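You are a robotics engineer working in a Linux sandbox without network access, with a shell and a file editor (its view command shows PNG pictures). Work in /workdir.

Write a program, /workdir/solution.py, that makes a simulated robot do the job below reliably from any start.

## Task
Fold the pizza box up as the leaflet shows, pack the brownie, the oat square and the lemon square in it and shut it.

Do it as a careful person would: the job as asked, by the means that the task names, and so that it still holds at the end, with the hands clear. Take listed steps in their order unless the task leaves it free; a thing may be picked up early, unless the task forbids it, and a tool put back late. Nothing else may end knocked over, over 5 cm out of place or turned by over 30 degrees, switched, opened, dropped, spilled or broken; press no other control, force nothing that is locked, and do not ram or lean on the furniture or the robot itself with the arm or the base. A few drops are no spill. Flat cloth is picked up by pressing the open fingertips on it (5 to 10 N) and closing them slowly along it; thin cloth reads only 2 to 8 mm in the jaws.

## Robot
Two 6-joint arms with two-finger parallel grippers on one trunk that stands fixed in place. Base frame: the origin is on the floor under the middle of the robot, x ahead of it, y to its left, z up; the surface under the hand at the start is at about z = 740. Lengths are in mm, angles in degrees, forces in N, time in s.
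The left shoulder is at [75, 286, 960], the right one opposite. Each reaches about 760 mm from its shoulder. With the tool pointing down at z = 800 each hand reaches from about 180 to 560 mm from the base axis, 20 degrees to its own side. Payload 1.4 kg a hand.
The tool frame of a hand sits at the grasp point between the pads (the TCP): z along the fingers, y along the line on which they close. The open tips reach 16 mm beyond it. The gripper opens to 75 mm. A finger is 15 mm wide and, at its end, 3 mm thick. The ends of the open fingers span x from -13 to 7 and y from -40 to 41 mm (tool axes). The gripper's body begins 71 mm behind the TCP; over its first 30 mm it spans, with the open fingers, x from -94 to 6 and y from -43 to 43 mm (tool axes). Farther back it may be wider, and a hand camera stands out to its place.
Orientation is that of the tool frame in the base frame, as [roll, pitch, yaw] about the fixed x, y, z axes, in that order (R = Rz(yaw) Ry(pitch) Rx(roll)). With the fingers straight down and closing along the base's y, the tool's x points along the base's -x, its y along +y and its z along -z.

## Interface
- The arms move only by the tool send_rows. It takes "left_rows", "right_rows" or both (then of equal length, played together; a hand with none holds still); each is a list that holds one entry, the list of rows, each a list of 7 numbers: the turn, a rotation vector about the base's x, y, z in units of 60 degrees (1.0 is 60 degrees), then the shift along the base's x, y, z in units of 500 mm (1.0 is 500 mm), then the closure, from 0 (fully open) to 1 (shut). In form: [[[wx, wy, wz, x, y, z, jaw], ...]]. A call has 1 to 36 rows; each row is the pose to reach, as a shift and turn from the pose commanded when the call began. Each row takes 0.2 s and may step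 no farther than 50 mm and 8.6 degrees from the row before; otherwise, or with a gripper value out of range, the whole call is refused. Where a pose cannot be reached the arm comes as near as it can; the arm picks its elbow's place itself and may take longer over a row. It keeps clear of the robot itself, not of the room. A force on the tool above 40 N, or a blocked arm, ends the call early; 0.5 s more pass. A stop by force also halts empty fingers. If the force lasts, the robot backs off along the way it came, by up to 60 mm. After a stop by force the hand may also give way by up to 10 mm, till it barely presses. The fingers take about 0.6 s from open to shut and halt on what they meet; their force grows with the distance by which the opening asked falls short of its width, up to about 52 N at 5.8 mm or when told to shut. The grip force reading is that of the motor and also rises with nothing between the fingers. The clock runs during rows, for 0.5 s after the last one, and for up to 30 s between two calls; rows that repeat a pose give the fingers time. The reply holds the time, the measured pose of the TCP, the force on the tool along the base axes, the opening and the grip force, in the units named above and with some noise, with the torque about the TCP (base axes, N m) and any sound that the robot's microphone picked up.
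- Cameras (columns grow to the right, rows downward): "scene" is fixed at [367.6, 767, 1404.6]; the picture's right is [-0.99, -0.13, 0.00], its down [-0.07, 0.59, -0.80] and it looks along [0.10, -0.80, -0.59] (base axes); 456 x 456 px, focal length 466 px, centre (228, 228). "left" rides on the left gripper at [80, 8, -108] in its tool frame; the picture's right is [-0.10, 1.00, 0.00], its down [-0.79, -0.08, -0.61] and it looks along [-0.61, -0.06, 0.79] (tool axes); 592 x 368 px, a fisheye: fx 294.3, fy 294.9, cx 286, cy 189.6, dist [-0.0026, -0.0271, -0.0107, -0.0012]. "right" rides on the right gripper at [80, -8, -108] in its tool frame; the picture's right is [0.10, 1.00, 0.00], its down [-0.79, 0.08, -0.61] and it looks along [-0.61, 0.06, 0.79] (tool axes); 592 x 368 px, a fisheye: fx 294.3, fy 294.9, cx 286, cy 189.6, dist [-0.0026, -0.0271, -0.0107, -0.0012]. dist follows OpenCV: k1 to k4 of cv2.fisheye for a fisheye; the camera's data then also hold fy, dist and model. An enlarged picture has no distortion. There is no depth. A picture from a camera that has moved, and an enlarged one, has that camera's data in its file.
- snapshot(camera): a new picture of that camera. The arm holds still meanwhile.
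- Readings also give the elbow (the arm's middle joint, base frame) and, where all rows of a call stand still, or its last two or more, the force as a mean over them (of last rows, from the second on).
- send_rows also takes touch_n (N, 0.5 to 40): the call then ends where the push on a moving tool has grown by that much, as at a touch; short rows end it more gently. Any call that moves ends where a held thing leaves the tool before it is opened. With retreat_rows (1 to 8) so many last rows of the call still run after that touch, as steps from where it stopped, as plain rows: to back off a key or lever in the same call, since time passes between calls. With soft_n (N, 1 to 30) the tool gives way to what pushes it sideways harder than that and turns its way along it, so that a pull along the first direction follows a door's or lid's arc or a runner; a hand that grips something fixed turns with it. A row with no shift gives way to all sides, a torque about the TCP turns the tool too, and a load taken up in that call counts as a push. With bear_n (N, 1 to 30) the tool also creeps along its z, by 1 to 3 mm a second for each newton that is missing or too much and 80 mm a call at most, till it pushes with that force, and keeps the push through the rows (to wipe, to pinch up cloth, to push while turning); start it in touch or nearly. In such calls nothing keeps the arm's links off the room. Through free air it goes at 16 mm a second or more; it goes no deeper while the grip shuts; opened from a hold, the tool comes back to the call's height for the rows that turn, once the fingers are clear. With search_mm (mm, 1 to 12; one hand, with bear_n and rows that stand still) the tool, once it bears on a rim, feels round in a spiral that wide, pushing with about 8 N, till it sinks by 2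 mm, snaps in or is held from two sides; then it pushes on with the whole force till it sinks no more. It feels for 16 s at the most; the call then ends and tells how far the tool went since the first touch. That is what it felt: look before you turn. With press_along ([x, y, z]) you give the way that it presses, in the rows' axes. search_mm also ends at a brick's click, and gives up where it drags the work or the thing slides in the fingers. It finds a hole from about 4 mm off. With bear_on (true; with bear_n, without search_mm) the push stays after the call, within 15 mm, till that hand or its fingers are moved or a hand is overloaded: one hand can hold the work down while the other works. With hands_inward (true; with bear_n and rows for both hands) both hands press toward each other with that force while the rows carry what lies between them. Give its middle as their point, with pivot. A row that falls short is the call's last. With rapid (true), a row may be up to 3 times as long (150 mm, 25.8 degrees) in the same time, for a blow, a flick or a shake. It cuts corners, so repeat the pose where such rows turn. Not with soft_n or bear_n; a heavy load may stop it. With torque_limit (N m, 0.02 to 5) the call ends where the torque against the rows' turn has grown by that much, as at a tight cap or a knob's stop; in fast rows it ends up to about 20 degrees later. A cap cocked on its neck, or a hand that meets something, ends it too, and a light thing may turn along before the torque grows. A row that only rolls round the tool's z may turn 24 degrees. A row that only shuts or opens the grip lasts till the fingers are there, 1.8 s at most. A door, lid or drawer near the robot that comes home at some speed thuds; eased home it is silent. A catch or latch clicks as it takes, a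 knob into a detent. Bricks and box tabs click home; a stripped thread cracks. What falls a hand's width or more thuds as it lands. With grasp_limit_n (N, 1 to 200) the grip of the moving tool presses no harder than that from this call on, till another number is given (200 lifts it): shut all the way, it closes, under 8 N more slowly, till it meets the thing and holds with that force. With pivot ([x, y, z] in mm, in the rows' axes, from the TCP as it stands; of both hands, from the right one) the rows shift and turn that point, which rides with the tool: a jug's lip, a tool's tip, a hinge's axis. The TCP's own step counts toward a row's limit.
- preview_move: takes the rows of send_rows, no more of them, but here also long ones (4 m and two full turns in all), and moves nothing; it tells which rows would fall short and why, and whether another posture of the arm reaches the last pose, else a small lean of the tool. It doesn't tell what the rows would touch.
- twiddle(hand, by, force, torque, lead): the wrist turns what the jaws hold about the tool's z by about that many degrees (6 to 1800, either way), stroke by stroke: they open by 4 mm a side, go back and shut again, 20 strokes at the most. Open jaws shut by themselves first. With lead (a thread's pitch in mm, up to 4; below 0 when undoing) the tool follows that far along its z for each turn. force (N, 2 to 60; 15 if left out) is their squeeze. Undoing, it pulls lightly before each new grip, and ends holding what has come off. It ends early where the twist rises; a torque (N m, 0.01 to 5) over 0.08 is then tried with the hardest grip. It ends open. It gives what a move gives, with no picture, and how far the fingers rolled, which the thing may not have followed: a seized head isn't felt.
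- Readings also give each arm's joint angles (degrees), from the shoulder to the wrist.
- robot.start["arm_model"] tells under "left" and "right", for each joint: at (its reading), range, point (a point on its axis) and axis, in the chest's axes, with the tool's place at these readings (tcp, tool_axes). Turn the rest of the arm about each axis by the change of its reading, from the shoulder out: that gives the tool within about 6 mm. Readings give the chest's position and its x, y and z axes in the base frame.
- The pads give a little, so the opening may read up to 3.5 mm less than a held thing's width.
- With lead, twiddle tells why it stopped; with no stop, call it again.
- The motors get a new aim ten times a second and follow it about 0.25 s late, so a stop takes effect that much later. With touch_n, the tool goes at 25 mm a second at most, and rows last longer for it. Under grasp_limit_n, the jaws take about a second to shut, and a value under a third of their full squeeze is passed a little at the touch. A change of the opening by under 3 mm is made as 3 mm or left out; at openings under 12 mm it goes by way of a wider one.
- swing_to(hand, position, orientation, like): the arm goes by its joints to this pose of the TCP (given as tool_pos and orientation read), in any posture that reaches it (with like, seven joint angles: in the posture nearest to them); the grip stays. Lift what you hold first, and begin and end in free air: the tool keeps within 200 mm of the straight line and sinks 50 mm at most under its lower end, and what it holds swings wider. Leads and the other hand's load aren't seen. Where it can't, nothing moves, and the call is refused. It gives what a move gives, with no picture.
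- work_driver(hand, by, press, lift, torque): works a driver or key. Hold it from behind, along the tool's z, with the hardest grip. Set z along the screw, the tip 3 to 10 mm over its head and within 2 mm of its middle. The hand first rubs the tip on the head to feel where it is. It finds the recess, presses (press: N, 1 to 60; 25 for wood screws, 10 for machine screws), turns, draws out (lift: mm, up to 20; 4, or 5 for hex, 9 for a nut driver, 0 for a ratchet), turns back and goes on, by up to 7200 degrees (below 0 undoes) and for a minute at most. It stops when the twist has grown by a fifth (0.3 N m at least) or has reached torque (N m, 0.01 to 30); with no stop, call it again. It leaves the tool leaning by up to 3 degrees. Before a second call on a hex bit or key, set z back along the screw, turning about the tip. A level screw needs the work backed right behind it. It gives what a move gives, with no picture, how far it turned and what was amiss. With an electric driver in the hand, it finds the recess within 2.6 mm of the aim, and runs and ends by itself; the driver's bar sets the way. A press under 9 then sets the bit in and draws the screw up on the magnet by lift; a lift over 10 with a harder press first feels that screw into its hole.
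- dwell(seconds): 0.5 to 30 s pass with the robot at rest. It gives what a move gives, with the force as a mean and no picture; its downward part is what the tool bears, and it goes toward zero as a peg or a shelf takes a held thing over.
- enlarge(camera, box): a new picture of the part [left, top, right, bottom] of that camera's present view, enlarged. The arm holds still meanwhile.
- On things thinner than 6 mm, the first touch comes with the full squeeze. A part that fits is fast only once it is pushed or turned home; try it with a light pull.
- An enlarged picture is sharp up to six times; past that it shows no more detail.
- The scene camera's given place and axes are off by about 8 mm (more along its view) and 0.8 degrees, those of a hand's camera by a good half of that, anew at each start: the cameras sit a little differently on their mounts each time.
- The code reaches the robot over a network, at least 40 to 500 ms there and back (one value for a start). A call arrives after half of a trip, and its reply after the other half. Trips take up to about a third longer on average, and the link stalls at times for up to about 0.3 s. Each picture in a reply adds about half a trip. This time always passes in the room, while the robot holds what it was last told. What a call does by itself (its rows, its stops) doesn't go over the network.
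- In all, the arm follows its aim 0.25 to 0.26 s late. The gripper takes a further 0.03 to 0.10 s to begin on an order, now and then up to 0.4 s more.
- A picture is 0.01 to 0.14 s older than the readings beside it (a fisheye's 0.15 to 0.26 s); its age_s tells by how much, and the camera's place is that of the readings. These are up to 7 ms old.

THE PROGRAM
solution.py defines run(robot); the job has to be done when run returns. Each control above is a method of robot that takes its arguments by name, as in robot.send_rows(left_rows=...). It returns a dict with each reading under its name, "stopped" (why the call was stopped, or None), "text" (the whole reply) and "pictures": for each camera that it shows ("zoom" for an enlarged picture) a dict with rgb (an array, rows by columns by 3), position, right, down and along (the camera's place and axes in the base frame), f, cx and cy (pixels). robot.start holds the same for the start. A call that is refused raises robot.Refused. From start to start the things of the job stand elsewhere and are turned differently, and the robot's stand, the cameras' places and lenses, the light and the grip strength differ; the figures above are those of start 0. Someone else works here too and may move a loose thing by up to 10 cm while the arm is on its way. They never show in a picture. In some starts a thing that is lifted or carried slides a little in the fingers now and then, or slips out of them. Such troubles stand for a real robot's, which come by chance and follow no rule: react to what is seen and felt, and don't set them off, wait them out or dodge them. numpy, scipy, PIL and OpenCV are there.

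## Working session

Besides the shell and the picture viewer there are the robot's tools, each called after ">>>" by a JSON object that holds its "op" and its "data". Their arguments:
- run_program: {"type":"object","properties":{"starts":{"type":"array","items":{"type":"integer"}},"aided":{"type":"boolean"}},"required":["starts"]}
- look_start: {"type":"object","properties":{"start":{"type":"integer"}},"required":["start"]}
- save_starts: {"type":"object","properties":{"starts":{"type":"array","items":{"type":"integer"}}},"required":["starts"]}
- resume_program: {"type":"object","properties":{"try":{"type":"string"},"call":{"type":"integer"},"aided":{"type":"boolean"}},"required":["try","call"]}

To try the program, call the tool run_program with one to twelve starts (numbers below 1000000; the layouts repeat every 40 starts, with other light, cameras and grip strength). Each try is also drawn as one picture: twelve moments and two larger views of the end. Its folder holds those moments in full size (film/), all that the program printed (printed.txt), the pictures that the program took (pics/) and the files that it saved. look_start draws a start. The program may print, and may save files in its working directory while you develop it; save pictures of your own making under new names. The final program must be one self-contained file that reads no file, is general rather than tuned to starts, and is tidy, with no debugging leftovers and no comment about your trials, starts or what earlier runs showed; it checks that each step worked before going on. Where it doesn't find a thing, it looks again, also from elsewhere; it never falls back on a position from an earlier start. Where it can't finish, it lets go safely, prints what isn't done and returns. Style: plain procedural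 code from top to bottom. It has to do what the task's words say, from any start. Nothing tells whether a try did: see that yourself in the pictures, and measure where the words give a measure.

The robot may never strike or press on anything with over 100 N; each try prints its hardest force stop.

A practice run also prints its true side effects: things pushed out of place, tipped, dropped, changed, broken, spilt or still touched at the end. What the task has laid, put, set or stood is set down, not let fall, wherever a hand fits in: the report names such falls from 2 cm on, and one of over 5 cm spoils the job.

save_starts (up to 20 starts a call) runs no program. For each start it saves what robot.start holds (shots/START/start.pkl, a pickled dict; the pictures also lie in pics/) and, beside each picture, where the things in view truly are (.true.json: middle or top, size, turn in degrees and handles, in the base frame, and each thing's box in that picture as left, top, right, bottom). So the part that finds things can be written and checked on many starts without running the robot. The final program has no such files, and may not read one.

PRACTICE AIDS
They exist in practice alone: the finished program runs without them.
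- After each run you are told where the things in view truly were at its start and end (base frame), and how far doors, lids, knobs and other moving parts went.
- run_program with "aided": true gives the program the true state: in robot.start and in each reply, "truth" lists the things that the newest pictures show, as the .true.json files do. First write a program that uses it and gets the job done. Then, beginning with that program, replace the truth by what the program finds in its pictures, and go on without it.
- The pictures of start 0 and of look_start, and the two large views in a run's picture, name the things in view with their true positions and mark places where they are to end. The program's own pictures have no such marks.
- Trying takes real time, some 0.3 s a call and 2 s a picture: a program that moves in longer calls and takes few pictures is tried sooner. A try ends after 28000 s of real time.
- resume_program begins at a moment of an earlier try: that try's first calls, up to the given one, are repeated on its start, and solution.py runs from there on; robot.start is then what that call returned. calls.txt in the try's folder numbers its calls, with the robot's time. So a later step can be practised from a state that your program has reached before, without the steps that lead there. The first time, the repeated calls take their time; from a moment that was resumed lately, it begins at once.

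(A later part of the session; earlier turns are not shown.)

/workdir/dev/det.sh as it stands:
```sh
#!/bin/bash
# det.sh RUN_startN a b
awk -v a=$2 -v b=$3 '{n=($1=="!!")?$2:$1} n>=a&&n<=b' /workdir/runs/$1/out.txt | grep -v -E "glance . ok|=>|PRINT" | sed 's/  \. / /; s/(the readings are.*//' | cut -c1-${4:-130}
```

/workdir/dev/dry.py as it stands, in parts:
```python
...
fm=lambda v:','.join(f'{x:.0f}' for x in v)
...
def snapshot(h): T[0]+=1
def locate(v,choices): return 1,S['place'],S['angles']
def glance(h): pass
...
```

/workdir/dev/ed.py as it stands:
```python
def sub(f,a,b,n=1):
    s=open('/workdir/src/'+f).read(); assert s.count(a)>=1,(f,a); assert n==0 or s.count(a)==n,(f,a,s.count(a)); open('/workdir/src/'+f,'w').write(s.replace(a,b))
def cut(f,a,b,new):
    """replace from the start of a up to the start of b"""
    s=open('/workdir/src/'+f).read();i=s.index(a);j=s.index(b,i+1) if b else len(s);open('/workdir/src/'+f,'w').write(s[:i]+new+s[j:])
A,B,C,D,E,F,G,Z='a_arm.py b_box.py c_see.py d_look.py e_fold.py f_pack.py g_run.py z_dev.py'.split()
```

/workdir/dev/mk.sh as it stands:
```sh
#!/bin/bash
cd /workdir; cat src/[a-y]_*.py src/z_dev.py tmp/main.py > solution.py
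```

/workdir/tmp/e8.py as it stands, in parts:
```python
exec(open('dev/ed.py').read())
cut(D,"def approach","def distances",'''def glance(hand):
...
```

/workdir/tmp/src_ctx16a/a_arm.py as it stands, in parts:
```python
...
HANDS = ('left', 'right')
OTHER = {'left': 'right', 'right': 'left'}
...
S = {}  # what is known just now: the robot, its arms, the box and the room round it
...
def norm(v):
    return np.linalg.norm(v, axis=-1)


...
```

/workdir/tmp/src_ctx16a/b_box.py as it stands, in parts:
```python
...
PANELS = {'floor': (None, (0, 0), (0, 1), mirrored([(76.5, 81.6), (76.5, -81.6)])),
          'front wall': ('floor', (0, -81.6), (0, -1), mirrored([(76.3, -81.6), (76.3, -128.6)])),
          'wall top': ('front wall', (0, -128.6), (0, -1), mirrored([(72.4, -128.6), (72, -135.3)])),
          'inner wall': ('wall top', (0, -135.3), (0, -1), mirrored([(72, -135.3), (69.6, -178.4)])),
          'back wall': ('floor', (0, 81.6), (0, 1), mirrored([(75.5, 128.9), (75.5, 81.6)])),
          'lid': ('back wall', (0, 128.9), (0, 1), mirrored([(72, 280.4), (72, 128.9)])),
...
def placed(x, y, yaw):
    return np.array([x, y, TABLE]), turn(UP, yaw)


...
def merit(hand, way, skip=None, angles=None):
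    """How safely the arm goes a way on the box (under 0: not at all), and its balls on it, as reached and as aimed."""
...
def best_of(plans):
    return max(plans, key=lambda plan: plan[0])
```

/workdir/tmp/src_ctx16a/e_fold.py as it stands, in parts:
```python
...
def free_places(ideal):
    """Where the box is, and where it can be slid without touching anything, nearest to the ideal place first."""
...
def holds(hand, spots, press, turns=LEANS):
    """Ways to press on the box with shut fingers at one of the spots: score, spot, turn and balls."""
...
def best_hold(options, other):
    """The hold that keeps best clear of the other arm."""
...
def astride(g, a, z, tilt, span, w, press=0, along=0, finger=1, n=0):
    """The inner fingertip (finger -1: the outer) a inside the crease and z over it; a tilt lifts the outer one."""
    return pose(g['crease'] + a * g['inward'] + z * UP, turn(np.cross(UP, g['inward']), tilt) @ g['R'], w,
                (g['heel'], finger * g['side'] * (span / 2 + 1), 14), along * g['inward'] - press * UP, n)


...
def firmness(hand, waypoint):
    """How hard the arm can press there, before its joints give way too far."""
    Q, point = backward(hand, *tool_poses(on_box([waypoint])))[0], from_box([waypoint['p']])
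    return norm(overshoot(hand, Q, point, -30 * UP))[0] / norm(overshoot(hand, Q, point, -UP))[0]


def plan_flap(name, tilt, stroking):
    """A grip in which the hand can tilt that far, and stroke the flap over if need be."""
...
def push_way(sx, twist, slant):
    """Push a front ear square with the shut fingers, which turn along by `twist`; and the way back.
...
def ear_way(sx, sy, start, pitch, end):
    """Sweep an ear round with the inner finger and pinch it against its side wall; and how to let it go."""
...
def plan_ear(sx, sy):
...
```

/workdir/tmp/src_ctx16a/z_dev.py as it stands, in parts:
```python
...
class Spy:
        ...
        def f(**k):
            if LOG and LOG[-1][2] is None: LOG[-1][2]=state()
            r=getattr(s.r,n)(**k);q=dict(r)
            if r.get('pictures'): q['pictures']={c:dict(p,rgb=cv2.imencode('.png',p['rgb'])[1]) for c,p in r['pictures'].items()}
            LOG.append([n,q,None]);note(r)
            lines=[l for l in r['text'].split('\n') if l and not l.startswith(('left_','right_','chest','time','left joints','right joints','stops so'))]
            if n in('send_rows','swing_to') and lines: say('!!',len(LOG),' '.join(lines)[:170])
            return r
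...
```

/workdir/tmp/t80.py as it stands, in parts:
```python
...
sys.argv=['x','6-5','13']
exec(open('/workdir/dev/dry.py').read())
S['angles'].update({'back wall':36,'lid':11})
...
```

```bash
cd /workdir && tail -n 14 runs/072_start41/out.txt | cut -c1-200; for s in 47 50; do python3 dev/sum2.py 072 0-7 $s | cut -c1-600; done
```

```text
66 => plan_flap left side 48
^^
  File "solution.py", line 2126, in _
    p=old(ideal,pl,*a);say(len(LOG),'planned',p[0] if isinstance(p[0],str) else 'both',f'score {sc[-1]:.0f} n{len(sc)} cpu{time.process_time()-t:.0f} t{S["reply"]["time"]:.0f}',fm(spot_of(S['place']))
  File "solution.py", line 1140, in arrange
    plan = planner(*arguments)
  File "solution.py", line 2122, in pl
    p=planner(*a);sc.append(p[0]);return p
  File "solution.py", line 1296, in plan_flap
    astride(g, 6, 1.5, tilt, L, L, 17)] + ((lift + fold)[::-4] + back[-3::2]) * stroking
                                          ~~~~~~~~~~~~~~~~~~~~~~~~~~~~~~~~~~~~^~~~~~~~~~
TypeError: can't multiply sequence by non-int of type 'numpy.bool'

66 end t154 cpu27 384,166,-88 
[47] |0@0 |1@46 D D 61r {ls0} 72r {ls0} 82r {ls0} 92r {ls0} 102r {ls0} 112r {ls0} 122r BAD.85d0,-0,0{ls-4/3} 132r {ls41} TypeError: can't multiply sequence by non-int of type 'numpy.bool' 150 end t342 cpu45
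[50] |0@0 |1@46 46l {ls0} 57l {ls6} 67l {ls64} TypeError: can't multiply sequence by non-int of type 'numpy.bool' 85 end t204 cpu26
```

```bash
cd /workdir && python3 - <<'E'
exec(open('dev/ed.py').read())
sub(E,"((lift + fold)[::-4] + back[-3::2]) * stroking","((lift + fold)[::-4] + back[-3::2]) * int(stroking)")
sub('dev/dry.py',"def locate(v,choices): return 1,S['place'],S['angles']","def locate(v,choices): return np.float64(1),S['place'],{k:np.float64(a) for k,a in S['angles'].items()}")
E
grep -n "\] \* \|) \* (" src/[a-y]_*.py | grep -v "np\.\|UP" | cut -c1-170 | head -20; bash dev/det.sh 072_start47 46 92 150; bash dev/det.sh 072_start47 122 142 150
```

```text
src/a_arm.py:102:    turns, (R, t), out = rot((q - Q_ZERO)[..., None] * axes), foot(hand, errors), []
src/a_arm.py:292:            rows.append((c - Rt @ k['off'], Rt, w, c + Rt @ (off - k['off']) * (1 - t), F + (k['F'] - F) * t))
src/b_box.py:199:    follow({hand: (Q, [w] * len(Q), 0)}, wait=wait)
src/c_see.py:7:    normals = sides[:, ::-1] * [1, -1] / norm(sides)[:, None]
src/c_see.py:85:    return d[..., :2] * scale[..., None] * [lens['f'], lens['fy']] + [lens['cx'] - 0.5, lens['cy'] - 0.5]
src/c_see.py:117:        hit = (s > 0) & (outside(name, a + s[:, None] * d) < margin)
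src/c_see.py:142:    below = P + (P - spot) * (3 - P[:, 2:]) / (P[:, 2:] - spot[2])
src/c_see.py:149:    return sample(image, E['U'][:, None] + E['normal'][:, None] * steps[:, None])
src/c_see.py:155:    v, beyond = profiles(view['warmth'], E, steps), profiles(view['card'], E, steps[5:-5] + 3.5) * (E['kind'][:, None] < 2)
src/c_see.py:157:    k = ((v[:, :-10] - v[:, 10:]) * (drop > 0.06) * (1 - 0.85 * beyond) * (1 - 0.3 * abs(steps[5:-5]) / reach)).argmax(1)
src/c_see.py:159:    moved = dict(E, U=E['U'] + E['normal'] * steps[5:-5][k][:, None])
src/c_see.py:211:            score = score + (vote[row, column] * in_picture(U)).sum(1)
src/d_look.py:112:        green += (visible & (sample(view['table'] * (view['tint'][..., 2] > -0.6), U) > 0.7)).reshape(MAP_SHAPE)
src/e_fold.py:161:    tilts = (tilts[:3] + tilts[3:][-1:] * g['soft'])[sum(start > angle for angle in (12, 20, 30)):] or tilts[-1:]
src/f_pack.py:24:    edge = (72 - x) * (R[:, 2] @ inward / R[0, 2] + 0.3 * abs(R[:, 1] @ inward)) + 7 * abs(R[:, 0] @ inward)
src/f_pack.py:101:        path.append((*folds[:, i], push[i] * along(total + 90) - shove * along(total)))
src/f_pack.py:136:    return [shifted(beside, 45 * along(away + 90)), beside], way + way[-1:] * 4
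src/f_pack.py:177:            clear, press = best_hold(presses, B[i] + [[[0]], [[35]]] * S['place'][1][:, 1])
46 survey [84, 83, 85, 89, 86, 87, 82, 85, 82, 87, 87, 88, 86, 83, 88, 88, 90, 89, 85, 87, 89] gauge [ 2.6 -1.1 -0.2] edge 184.0 175.0 333,111,-57
46 ===== folding the sides up cpu30
46 drag 333,111,-57 -> 385,96,-57
50  l 0,70,3 e2,-1,1 F-0,1,-14 w65.9 | 330,112,-57 
51  l 41,106,3 e-5,-3,-2 F4,4,-12 w65.9 | 371,101,-56 
52  l 41,106,58 e-0,2,0 F0,-0,1 w65.9 | 371,101,-56 
54 look l q0.89 d-0,-0,-0  | 371,101,-56 
54 drag 373,100,-56 -> 385,96,-56
57  l 0,70,3 e1,-0,1 F-0,0,-14 w65.9 | 371,101,-56 
58  l 10,78,3 e-3,-2,-1 F4,3,-12 w65.9 | 380,98,-56 
59  l 10,78,58 e1,0,1 F0,-0,2 w65.9 | 380,98,-56 
61 look l q0.89 d-0,-1,-0  | 380,98,-56 
61 planned right score 14 n22 cpu9 t152 382,96,-56
65  r -100,14,2 e0,-3,2 F-0,1,-16 w57.7 | 380,98,-56 
66  r -76,14,3 e-4,-3,1 F1,1,-13 w45.5 | 379,99,-56 
67  r -75,14,3 e-6,-2,2 F2,1,-13 w42.5 | 379,99,-56 
68  r -74,14,3 e2,-2,-3 F2,-1,-7 w20.4 | 378,100,-57 
69  r -74,14,3 e-5,-5,-0 F1,-0,-10 w57.7 | 379,100,-57 
70  r -52,14,62 e3,-2,-7 F-0,-1,5 w75.1 | 382,95,-56 
72 look r q0.90 d-1,0,-0 ls0/0 | 382,95,-56 
72 planned right score 14 n1 cpu0 t178 384,94,-56
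75  r -100,14,2 e-1,1,2 F-0,1,-14 w59.9 | 382,95,-56 
76  r -76,14,3 e-5,0,2 F1,1,-14 w45.1 | 381,96,-56 
77  r -75,14,3 e-5,1,1 F2,-0,-12 w43.7 | 381,96,-56 
78  r -74,14,3 e6,-1,-6 F2,-2,-6 w8.1 | 380,96,-56 
79  r -74,14,3 e-8,-3,1 F1,0,-10 w57.4 | 380,95,-55 
80  r -52,14,62 e3,-1,-7 F-0,-1,3 w75.1 | 382,93,-55 
82 look r q0.90 d-1,1,-0 ls0/0 | 382,93,-55 
82 planned right score 14 n1 cpu0 t198 384,93,-56
85  r -100,14,2 e1,-3,1 F-0,1,-15 w57.4 | 382,93,-55 
86  r -76,14,3 e-3,-2,2 F1,1,-13 w44.8 | 381,94,-55 
87  r -75,14,3 e-6,-2,2 F2,1,-12 w40.0 | 381,94,-55 
88  r -74,14,3 e2,-2,-4 F2,-1,-6 w14.1 | 380,95,-55 
89  r -74,14,3 e-7,-2,1 F1,0,-11 w57.7 | 380,95,-55 
90  r -52,14,62 e3,-1,-8 F-0,-0,3 w75.1 | 382,94,-55 
92 look r q0.90 d-2,1,-0 ls2/0 | 382,94,-55 
92 planned right score 14 n1 cpu0 t219 383,94,-56
122 look r q0.90 d-1,2,-0 ls2/0 | 382,89,-54 
122 planned right score 14 n1 cpu0 t282 383,90,-55
125  r -100,14,2 e-1,2,2 F-0,1,-15 w57.4 | 382,89,-54 
126  r -76,14,3 e-1,2,1 F1,0,-13 w45.9 | 381,91,-54 
127  r -75,14,3 e-4,2,2 F2,0,-13 w45.1 | 381,91,-54 
128  r -74,14,3 e5,-4,-5 F1,-1,-6 w20.4 | 380,92,-54 ls3
129  r -74,14,3 e-6,-6,0 F1,0,-10 w58.1 | 380,92,-54 
130  r -52,14,62 e3,-2,-9 F-0,-1,4 w74.7 | 382,89,-54 
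132 look BAD r q0.85 d0,-0,0 ls-4/3 | 382,89,-54 
132 planned right score 14 n1 cpu0 t303 385,88,-54
135  r -100,14,2 e-1,2,2 F-0,0,-15 w59.6 | 382,89,-54 
136  r -76,14,3 e-3,1,1 F1,-0,-12 w45.5 | 380,92,-54 
137  r -75,14,3 e-6,2,2 F2,0,-13 w43.3 | 380,92,-54 
138  r -74,14,3 e-4,3,2 F3,-2,-5 w42.9 | 380,92,-54 ls38
139  r -74,14,3 e-4,1,1 F1,-1,-9 w58.5 | 380,92,-54 ls12
140  r -74,14,3 e-6,1,-1 F1,-1,-11 w58.8 | 380,92,-54 
141  r -75,14,3 e-6,4,2 F2,0,-13 w42.9 | 379,94,-54 
142  r -74,14,3 e-5,5,3 F2,-1,-8 w40.3 | 379,94,-54 ls60Traceback (most recent call last):
  File "<stdin>", line 3, in <module>
  File "<string>", line 2, in sub
FileNotFoundError: [Errno 2] No such file or directory: '/workdir/src/dev/dry.py'
```

```bash
cd /workdir && python3 - <<'E'
s=open('dev/dry.py').read()
s=s.replace("def locate(v,choices): return 1,S['place'],S['angles']","def locate(v,choices): return np.float64(1),S['place'],{k:np.float64(a) for k,a in S['angles'].items()}")
open('dev/dry.py','w').write(s)
E
grep -n "int(stroking)" src/e_fold.py | cut -c1-60
cat > tmp/t81.py <<'E'
import sys
sys.argv=['x','6-5','7']
exec(open('/workdir/dev/dry.py').read())
for pl in [(382,96,-56),(383,165,-89),(385,136,-58),(342,179,-86),(360,176,-114),(458,67,-74),(330,206,-61),(400,120,-90)]:
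  S['place']=placed(*pl);S['angles']={n:0 for n in PANELS};S['things']=[]
  o=[]
  for name in('left side','right side'):
    sc,h,g=plan_flap(name,48,True);L=g['length']
    o.append(f"{h} {sc:.0f} firm {firmness(h,astride(g,6,1.5,32,L,L,17)):.0f} {firmness(h,astride(g,6,1.5,48,L,L,17)):.0f}")
  sys.stdout.write(str(pl)+str(o)+'\n')
E
timeout 100 python3 tmp/t81.py 2>&1 | cut -c1-250; bash dev/det.sh 072_start50 46 66 150
```

```text
239:                   astride(g, 6, 1.5, tilt, L, L, 17)] +
[7] 330,112,-57 e175 t0 cpu0
(382, 96, -56)['left 11 firm 27 20', 'left 24 firm 14 12']
(383, 165, -89)['left 24 firm 30 21', 'left 24 firm 22 20']
(385, 136, -58)['left 18 firm 30 19', 'left 24 firm 15 13']
(342, 179, -86)['left 24 firm 30 22', 'left 24 firm 25 22']
(360, 176, -114)['left 24 firm 30 24', 'left 24 firm 30 24']
(458, 67, -74)['left 10 firm 26 19', 'left 16 firm 10 9']
(330, 206, -61)['left 21 firm 30 19', 'left 22 firm 20 19']
(400, 120, -90)['left 24 firm 27 19', 'left 24 firm 19 17']
46 survey [90, 91, 89, 85, 90, 89, 90, 85, 89, 88, 88, 88, 84, 89, 88, 83, 84, 84, 87, 85, 88] gauge [ 1.9 -2.4  0.5] edge 184.0 175.0 362,174,-114
46 ===== folding the sides up cpu23
46 planned left score 24 n1 cpu0 t100 362,174,-114
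50  l -100,0,2 e-0,2,2 F-0,-0,-22 w57.7 | 360,176,-114 
51  l -76,0,3 e-3,1,1 F1,0,-18 w49.3 | 361,178,-114 
52  l -75,0,3 e-4,2,2 F3,0,-19 w45.9 | 361,178,-114 
53  l -74,0,3 e6,1,-6 F1,-0,-14 w19.2 | 362,178,-114 
54  l -74,0,3 e-5,2,2 F-0,-1,-18 w58.0 | 362,178,-114 
55  l -52,0,62 e-2,-1,1 F-0,0,4 w74.7 | 359,170,-113 
57 look l q0.90 d-1,0,-0 ls0/0 | 359,170,-113 
57 planned left score 24 n1 cpu0 t141 360,168,-113
60  l -100,0,2 e-1,3,2 F-0,-0,-21 w58.3 | 359,170,-113 
61  l -76,0,3 e-1,2,1 F1,-0,-19 w50.8 | 360,172,-113 
62  l -75,0,3 e-1,3,1 F2,-0,-19 w50.8 | 360,172,-113 
63  l -73,0,3 e9,2,-3 F1,0,-15 w32.2 | 360,171,-112 ls6
64  l -73,0,3 e1,2,2 F-2,-0,-19 w58.0 | 360,171,-112 
65  l -52,0,62 e0,0,-1 F-0,0,6 w74.7 | 359,171,-112 
```

```bash
cd /workdir && (timeout 200 python3 dev/dry.py 1-4 3 2>&1 | cut -c1-500 > tmp/o1.txt &) ; timeout 200 python3 dev/dry.py 5-7 3 2>&1 | cut -c1-500; sleep 25; cat tmp/o1.txt; bash dev/mk.sh
```

```text
[3] 342,179,-86 e175 |5 drag>365,180,-90 |6 ?pack_cakes.pack_cake:l room-6 apart292 ?pack_cakes.pack_cake:l room-6 apart306 ?pack_cakes.pack_cake:r room-6 apart477 ?pack_cakes.pack_cake:r room-6 apart477 ?pack_cakes.pack_cake:r room-6 apart518 ?pack_cakes.pack_cake:r room-6 apart518 |7 drag>365,150,-90 t289 cpu5
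```

```bash
cd /workdir && sleep 20; cat tmp/o1.txt
```

```text
[3] 342,179,-86 e175 |1 |2 drag>415,160,-87 drag>400,160,-87 drag>415,160,-87 ear(-1, -1):l1/n241 ?fold_ear.sweep_ear:l room-1 apart29 drag>400,145,-75 ear(-1, 1):l13/n24 drag>415,205,-87 ear(1, 1):l13/n40 |3 |4 drag>242,205,-90 t929 cpu37
```

```bash
cd /workdir && cat > tmp/t82.py <<'E'
import sys
lay=sys.argv[1]
sys.argv=['x','6-5',lay]
exec(open('/workdir/dev/dry.py').read())
S['angles']={n:0 for n in PANELS};S['angles'].update({'left side':87,'right side':87})
sx,sy=-1,-1
sys.stdout.write(str(L.get('carbon cartridge',{}).get('centre'))+'\n')
for pl in [(400,130,-99),(415,160,-87),(430,130,-99),(400,100,-99),(400,70,-99),(430,70,-111),(400,70,-87)]:
  S['place']=placed(*pl)
  spots = [(-sx * x, -sy * y, 3) for x, y in product((0, 20, 38), (45, 68) if sy < 0 else (45, 108))]
  pushes = [(push_way(sx, twist, slant), (80 - twist) / 12 + (12 - slant) / 5) for twist, slant in product((80, 60, 45, 32), (12, 0))]
  o=[]
  for hand in HANDS:
    own=[merit(hand, sweep[::2] + release[-2:]) for pitch in (0,10,20) for sweep,release in [ear_way(sx,sy,40,pitch,166)]]
    first=[merit(hand,way[::3]) for way,_ in pushes]
    t=f"{hand[0]} own {fm([x[0] for x in own])} push {fm([x[0] for x in first])}"
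    b=best_of(own);f=best_of(first)
    if b[0]>0 and f[0]>0: t+=f" hold {best_hold(holds(OTHER[hand],spots,22),np.array([*f[1],*b[1]]))[0]:.0f}"
    o.append(t)
  sys.stdout.write(str(pl)+' '+str(o)+f' {plan_ear(sx,sy)[0]:.0f} free{int((norm(free_places(np.array([400,130,-99.]))-pl)<9).any())}\n')
E
timeout 100 python3 tmp/t82.py 3 2>&1 | cut -c1-250;  timeout 100 python3 tmp/t82.py 13 2>&1 | cut -c1-250
```

```text
[3] 342,179,-86 e175 t0 cpu0
[np.float64(339.0), 395]
(400, 130, -99) ['l own 14,-31,-56 push 54,54,54,54,48,54,13,33 hold 21', 'r own -234,-219,-207 push -340,-340,-340,-340,-340,-340,-330,-330'] 11 free0
(415, 160, -87) ['l own 6,-33,-56 push 53,53,53,53,53,53,38,42 hold 14', 'r own -261,-220,-187 push -354,-354,-354,-354,-354,-354,-346,-346'] 3 free1
(430, 130, -99) ['l own 57,18,-10 push 82,82,82,82,82,82,71,83 hold 13', 'r own -259,-241,-225 push -367,-367,-367,-367,-367,-367,-357,-357'] 16 free0
(400, 100, -99) ['l own 14,-31,-56 push 54,54,54,54,49,54,14,34 hold 8', 'r own -180,-164,-150 push -287,-287,-287,-287,-287,-287,-277,-277'] 8 free0
(400, 70, -99) ['l own 14,-30,-56 push 55,55,55,55,50,55,14,35 hold -19', 'r own -126,-109,-94 push -235,-235,-235,-235,-235,-235,-225,-225'] -19 free0
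(430, 70, -111) ['l own 88,86,62 push 82,82,82,82,82,82,83,83 hold -59', 'r own -209,-201,-195 push -311,-311,-311,-311,-311,-311,-300,-300'] -52 free0
(400, 70, -87) ['l own 5,-30,-56 push -30,-23,46,46,46,46,11,23 hold -4', 'r own -96,-52,-56 push -180,-180,-180,-180,-180,-180,-172,-172'] -4 free0
[13] 309,126,-96 e125 t0 cpu0
[289, 345]
(400, 130, -99) ['l own 14,-31,-56 push -3,-3,-3,-3,-3,-3,3,3 hold 21', 'r own -234,-219,-207 push -340,-340,-340,-340,-340,-340,-330,-330'] -99 free0
(415, 160, -87) ['l own 6,-33,-56 push -14,-14,-14,-14,-14,-14,1,1 hold 14', 'r own -261,-220,-187 push -354,-354,-354,-354,-354,-354,-346,-346'] -99 free1
(430, 130, -99) ['l own 57,18,-10 push -24,-24,-24,-24,-24,-24,0,0', 'r own -259,-241,-225 push -367,-367,-367,-367,-367,-367,-357,-357'] -99 free0
(400, 100, -99) ['l own 14,-31,-56 push 48,48,48,48,48,48,14,34 hold 23', 'r own -180,-164,-150 push -287,-287,-287,-287,-287,-287,-277,-277'] 11 free0
(400, 70, -99) ['l own 14,-30,-56 push 55,55,55,55,50,55,14,35 hold 23', 'r own -126,-109,-94 push -235,-235,-235,-235,-235,-235,-225,-225'] 12 free0
(430, 70, -111) ['l own 88,86,62 push 40,40,40,40,40,40,60,60 hold 23', 'r own -209,-201,-195 push -311,-311,-311,-311,-311,-311,-300,-300'] 36 free0
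(400, 70, -87) ['l own 5,-30,-56 push -30,-23,46,46,46,46,11,23 hold 21', 'r own -96,-52,-56 push -180,-180,-180,-180,-180,-180,-172,-172'] 3 free0
```

```bash
cd /workdir && grep -h "body" runs/07[01]_*/out.txt | cut -c1-200 | head; grep -h "planned" runs/07[01]_*/out.txt | awk '$5<8' | wc -l; python3 dev/sum2.py 071 2-2 | cut -c1-330
```

```text
!! 508 left hand out of reach, approached as far as the arm can: row 3 (row 3: the arm would meet the robot's body; short by 11.0 mm and 0.0 degrees)
508 PRINT Setback: the arm would meet the robot's body
!! 525 left hand out of reach, approached as far as the arm can: row 3 (row 3: the arm would meet the robot's body; short by 10.0 mm and 0.0 degrees)
525 PRINT Setback: the arm would meet the robot's body
!! 542 left hand out of reach, approached as far as the arm can: row 3 (row 3: the arm would meet the robot's body; short by 10.0 mm and 0.0 degrees)
542 PRINT Setback: the arm would meet the robot's body
!! 566 left hand out of reach, approached as far as the arm can: row 2 (row 2: the arm would meet the robot's body; short by 4.0 mm and 0.0 degrees)
566 PRINT Setback: the arm would meet the robot's body
!! 590 left hand out of reach, approached as far as the arm can: row 3 (row 3: the arm would meet the robot's body; short by 10.0 mm and 0.0 degrees)
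590 PRINT Setback: the arm would meet the robot's body
19
[40] |2@154 D {rs109/89,rfe-4/-14,rbe-1/-15} 161l {ls85,lfe88,rs110/89,rfe-4/-14,rbe-1/-15} D {rs110/88,rfe-4/-14,rbe-1/-15} 184r {rs82,rfe87,rbe-2/-15} 198l {ls86,lbe90,rbe-3/-15} D {rbe-4/-15} 219r {lfe82/88,rs86,rbe84}
[45] |2@194 D 201l {ls83,lfe85} D 224r BAD.79d2,1,1{rs86,rfe78/83} 238r {rs84,rfe89} 250l {ls83,lbe85} D 271r(9) {lfe80/85,rs86,rbe87}
[48] |2@155 D 162l {ls86,lfe87} D 185r(10) {rs84,rfe86} 199l {ls86,lbe85} D 220r {rs84,rbe88}
[49] |2@146 D 149!the side wall is not in the jaws {ls113/75,lfe0/-17,lbe2/-19} D 155!the side wall is not in the jaws {ls112/75,lfe1/-17,lbe3/-18} D 161!the side wall is not in the jaws {ls111/75,lfe1/-17,lbe3/-18} D 167!the side wall is not in the jaws {ls111/74,lfe1/-16,lbe3/-18} D 173!the side wall is not in the jaws {ls110/
[53] |2@151 D 158l {ls85,lfe85} D 181r {rs86,rfe86} 195l {ls85,lbe87} D 216r 219!40N {rs86,rbe-9} 224r {rs84,rbe84}
[57] |2@164 D 167!the side wall is not in the jaws {ls113/84,lfe-3/-11,lbe-2/-11,rfe-1/-10,rbe-2/-11} D 173!the side wall is not in the jaws {ls113/82,lfe-3/-11,lbe-3/-11,rfe-1/-10,rbe-4/-11} D 179!the side wall is not in the jaws {ls113/82,lfe-3/-11,lbe-3/-11,rfe-1/-10} D 185!the side wall is not in the jaws {ls113/80,lfe-3/-11
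[59] |2@144 D {ls109/92,lfe1/-32,lbe2/-32,rs111/92,rfe1/-33,rbe1/-34} D {ls109/92,lfe1/-29,lbe3/-32,rs111/92,rfe1/-33,rbe1/-34} D {ls107/92,lfe3/-29,lbe3/-32,rs112/92,rfe1/-33,rbe1/-34} D {ls109/92,lfe2/-29,lbe1/-32,rs113/92,rfe1/-33,rbe2/-34} D {ls109/92,lfe2/-29,lbe2/-32,rs113/92,rfe1/-33,rbe2/-33} <run_path>.Unfinished: the a
[66] |2@142 D {lfe-3/-21,lbe-2/-22} 149l {ls85,lfe86,lbe-2/-22} 164r {lbe-0/-22,rs84,rfe86} 179l {ls90,lbe-16} 192l {ls86,lbe85} 204r {rs84,rbe84}
[71] |2@166 D 173l {ls86,lfe89} D 197r(10) {rs85,rfe86} 211l {ls87,lbe88} D 232l(9) {rs85,rbe85}
[78] |2@149 D {lfe-1/-20,lbe-2/-20,rfe-0/-21,rbe0/-21} D {lfe-1/-20,lbe-1/-20,rfe-0/-20,rbe-2/-21} 163l(-99) {ls86,lfe85,lbe-1/-20,rfe-0/-20,rbe-2/-21} 179l {ls86,lfe90,lbe-2/-20,rfe-0/-20,rbe-2/-21} D {lbe-2/-20,rfe-0/-20,rbe-0/-21} D {lbe-2/-20,rfe-1/-20,rbe0/-21} 206r(10) {lbe-2/-20,rs90,rfe10,rbe-1/-21} 220r(7) {lbe-2/-20,rs
```

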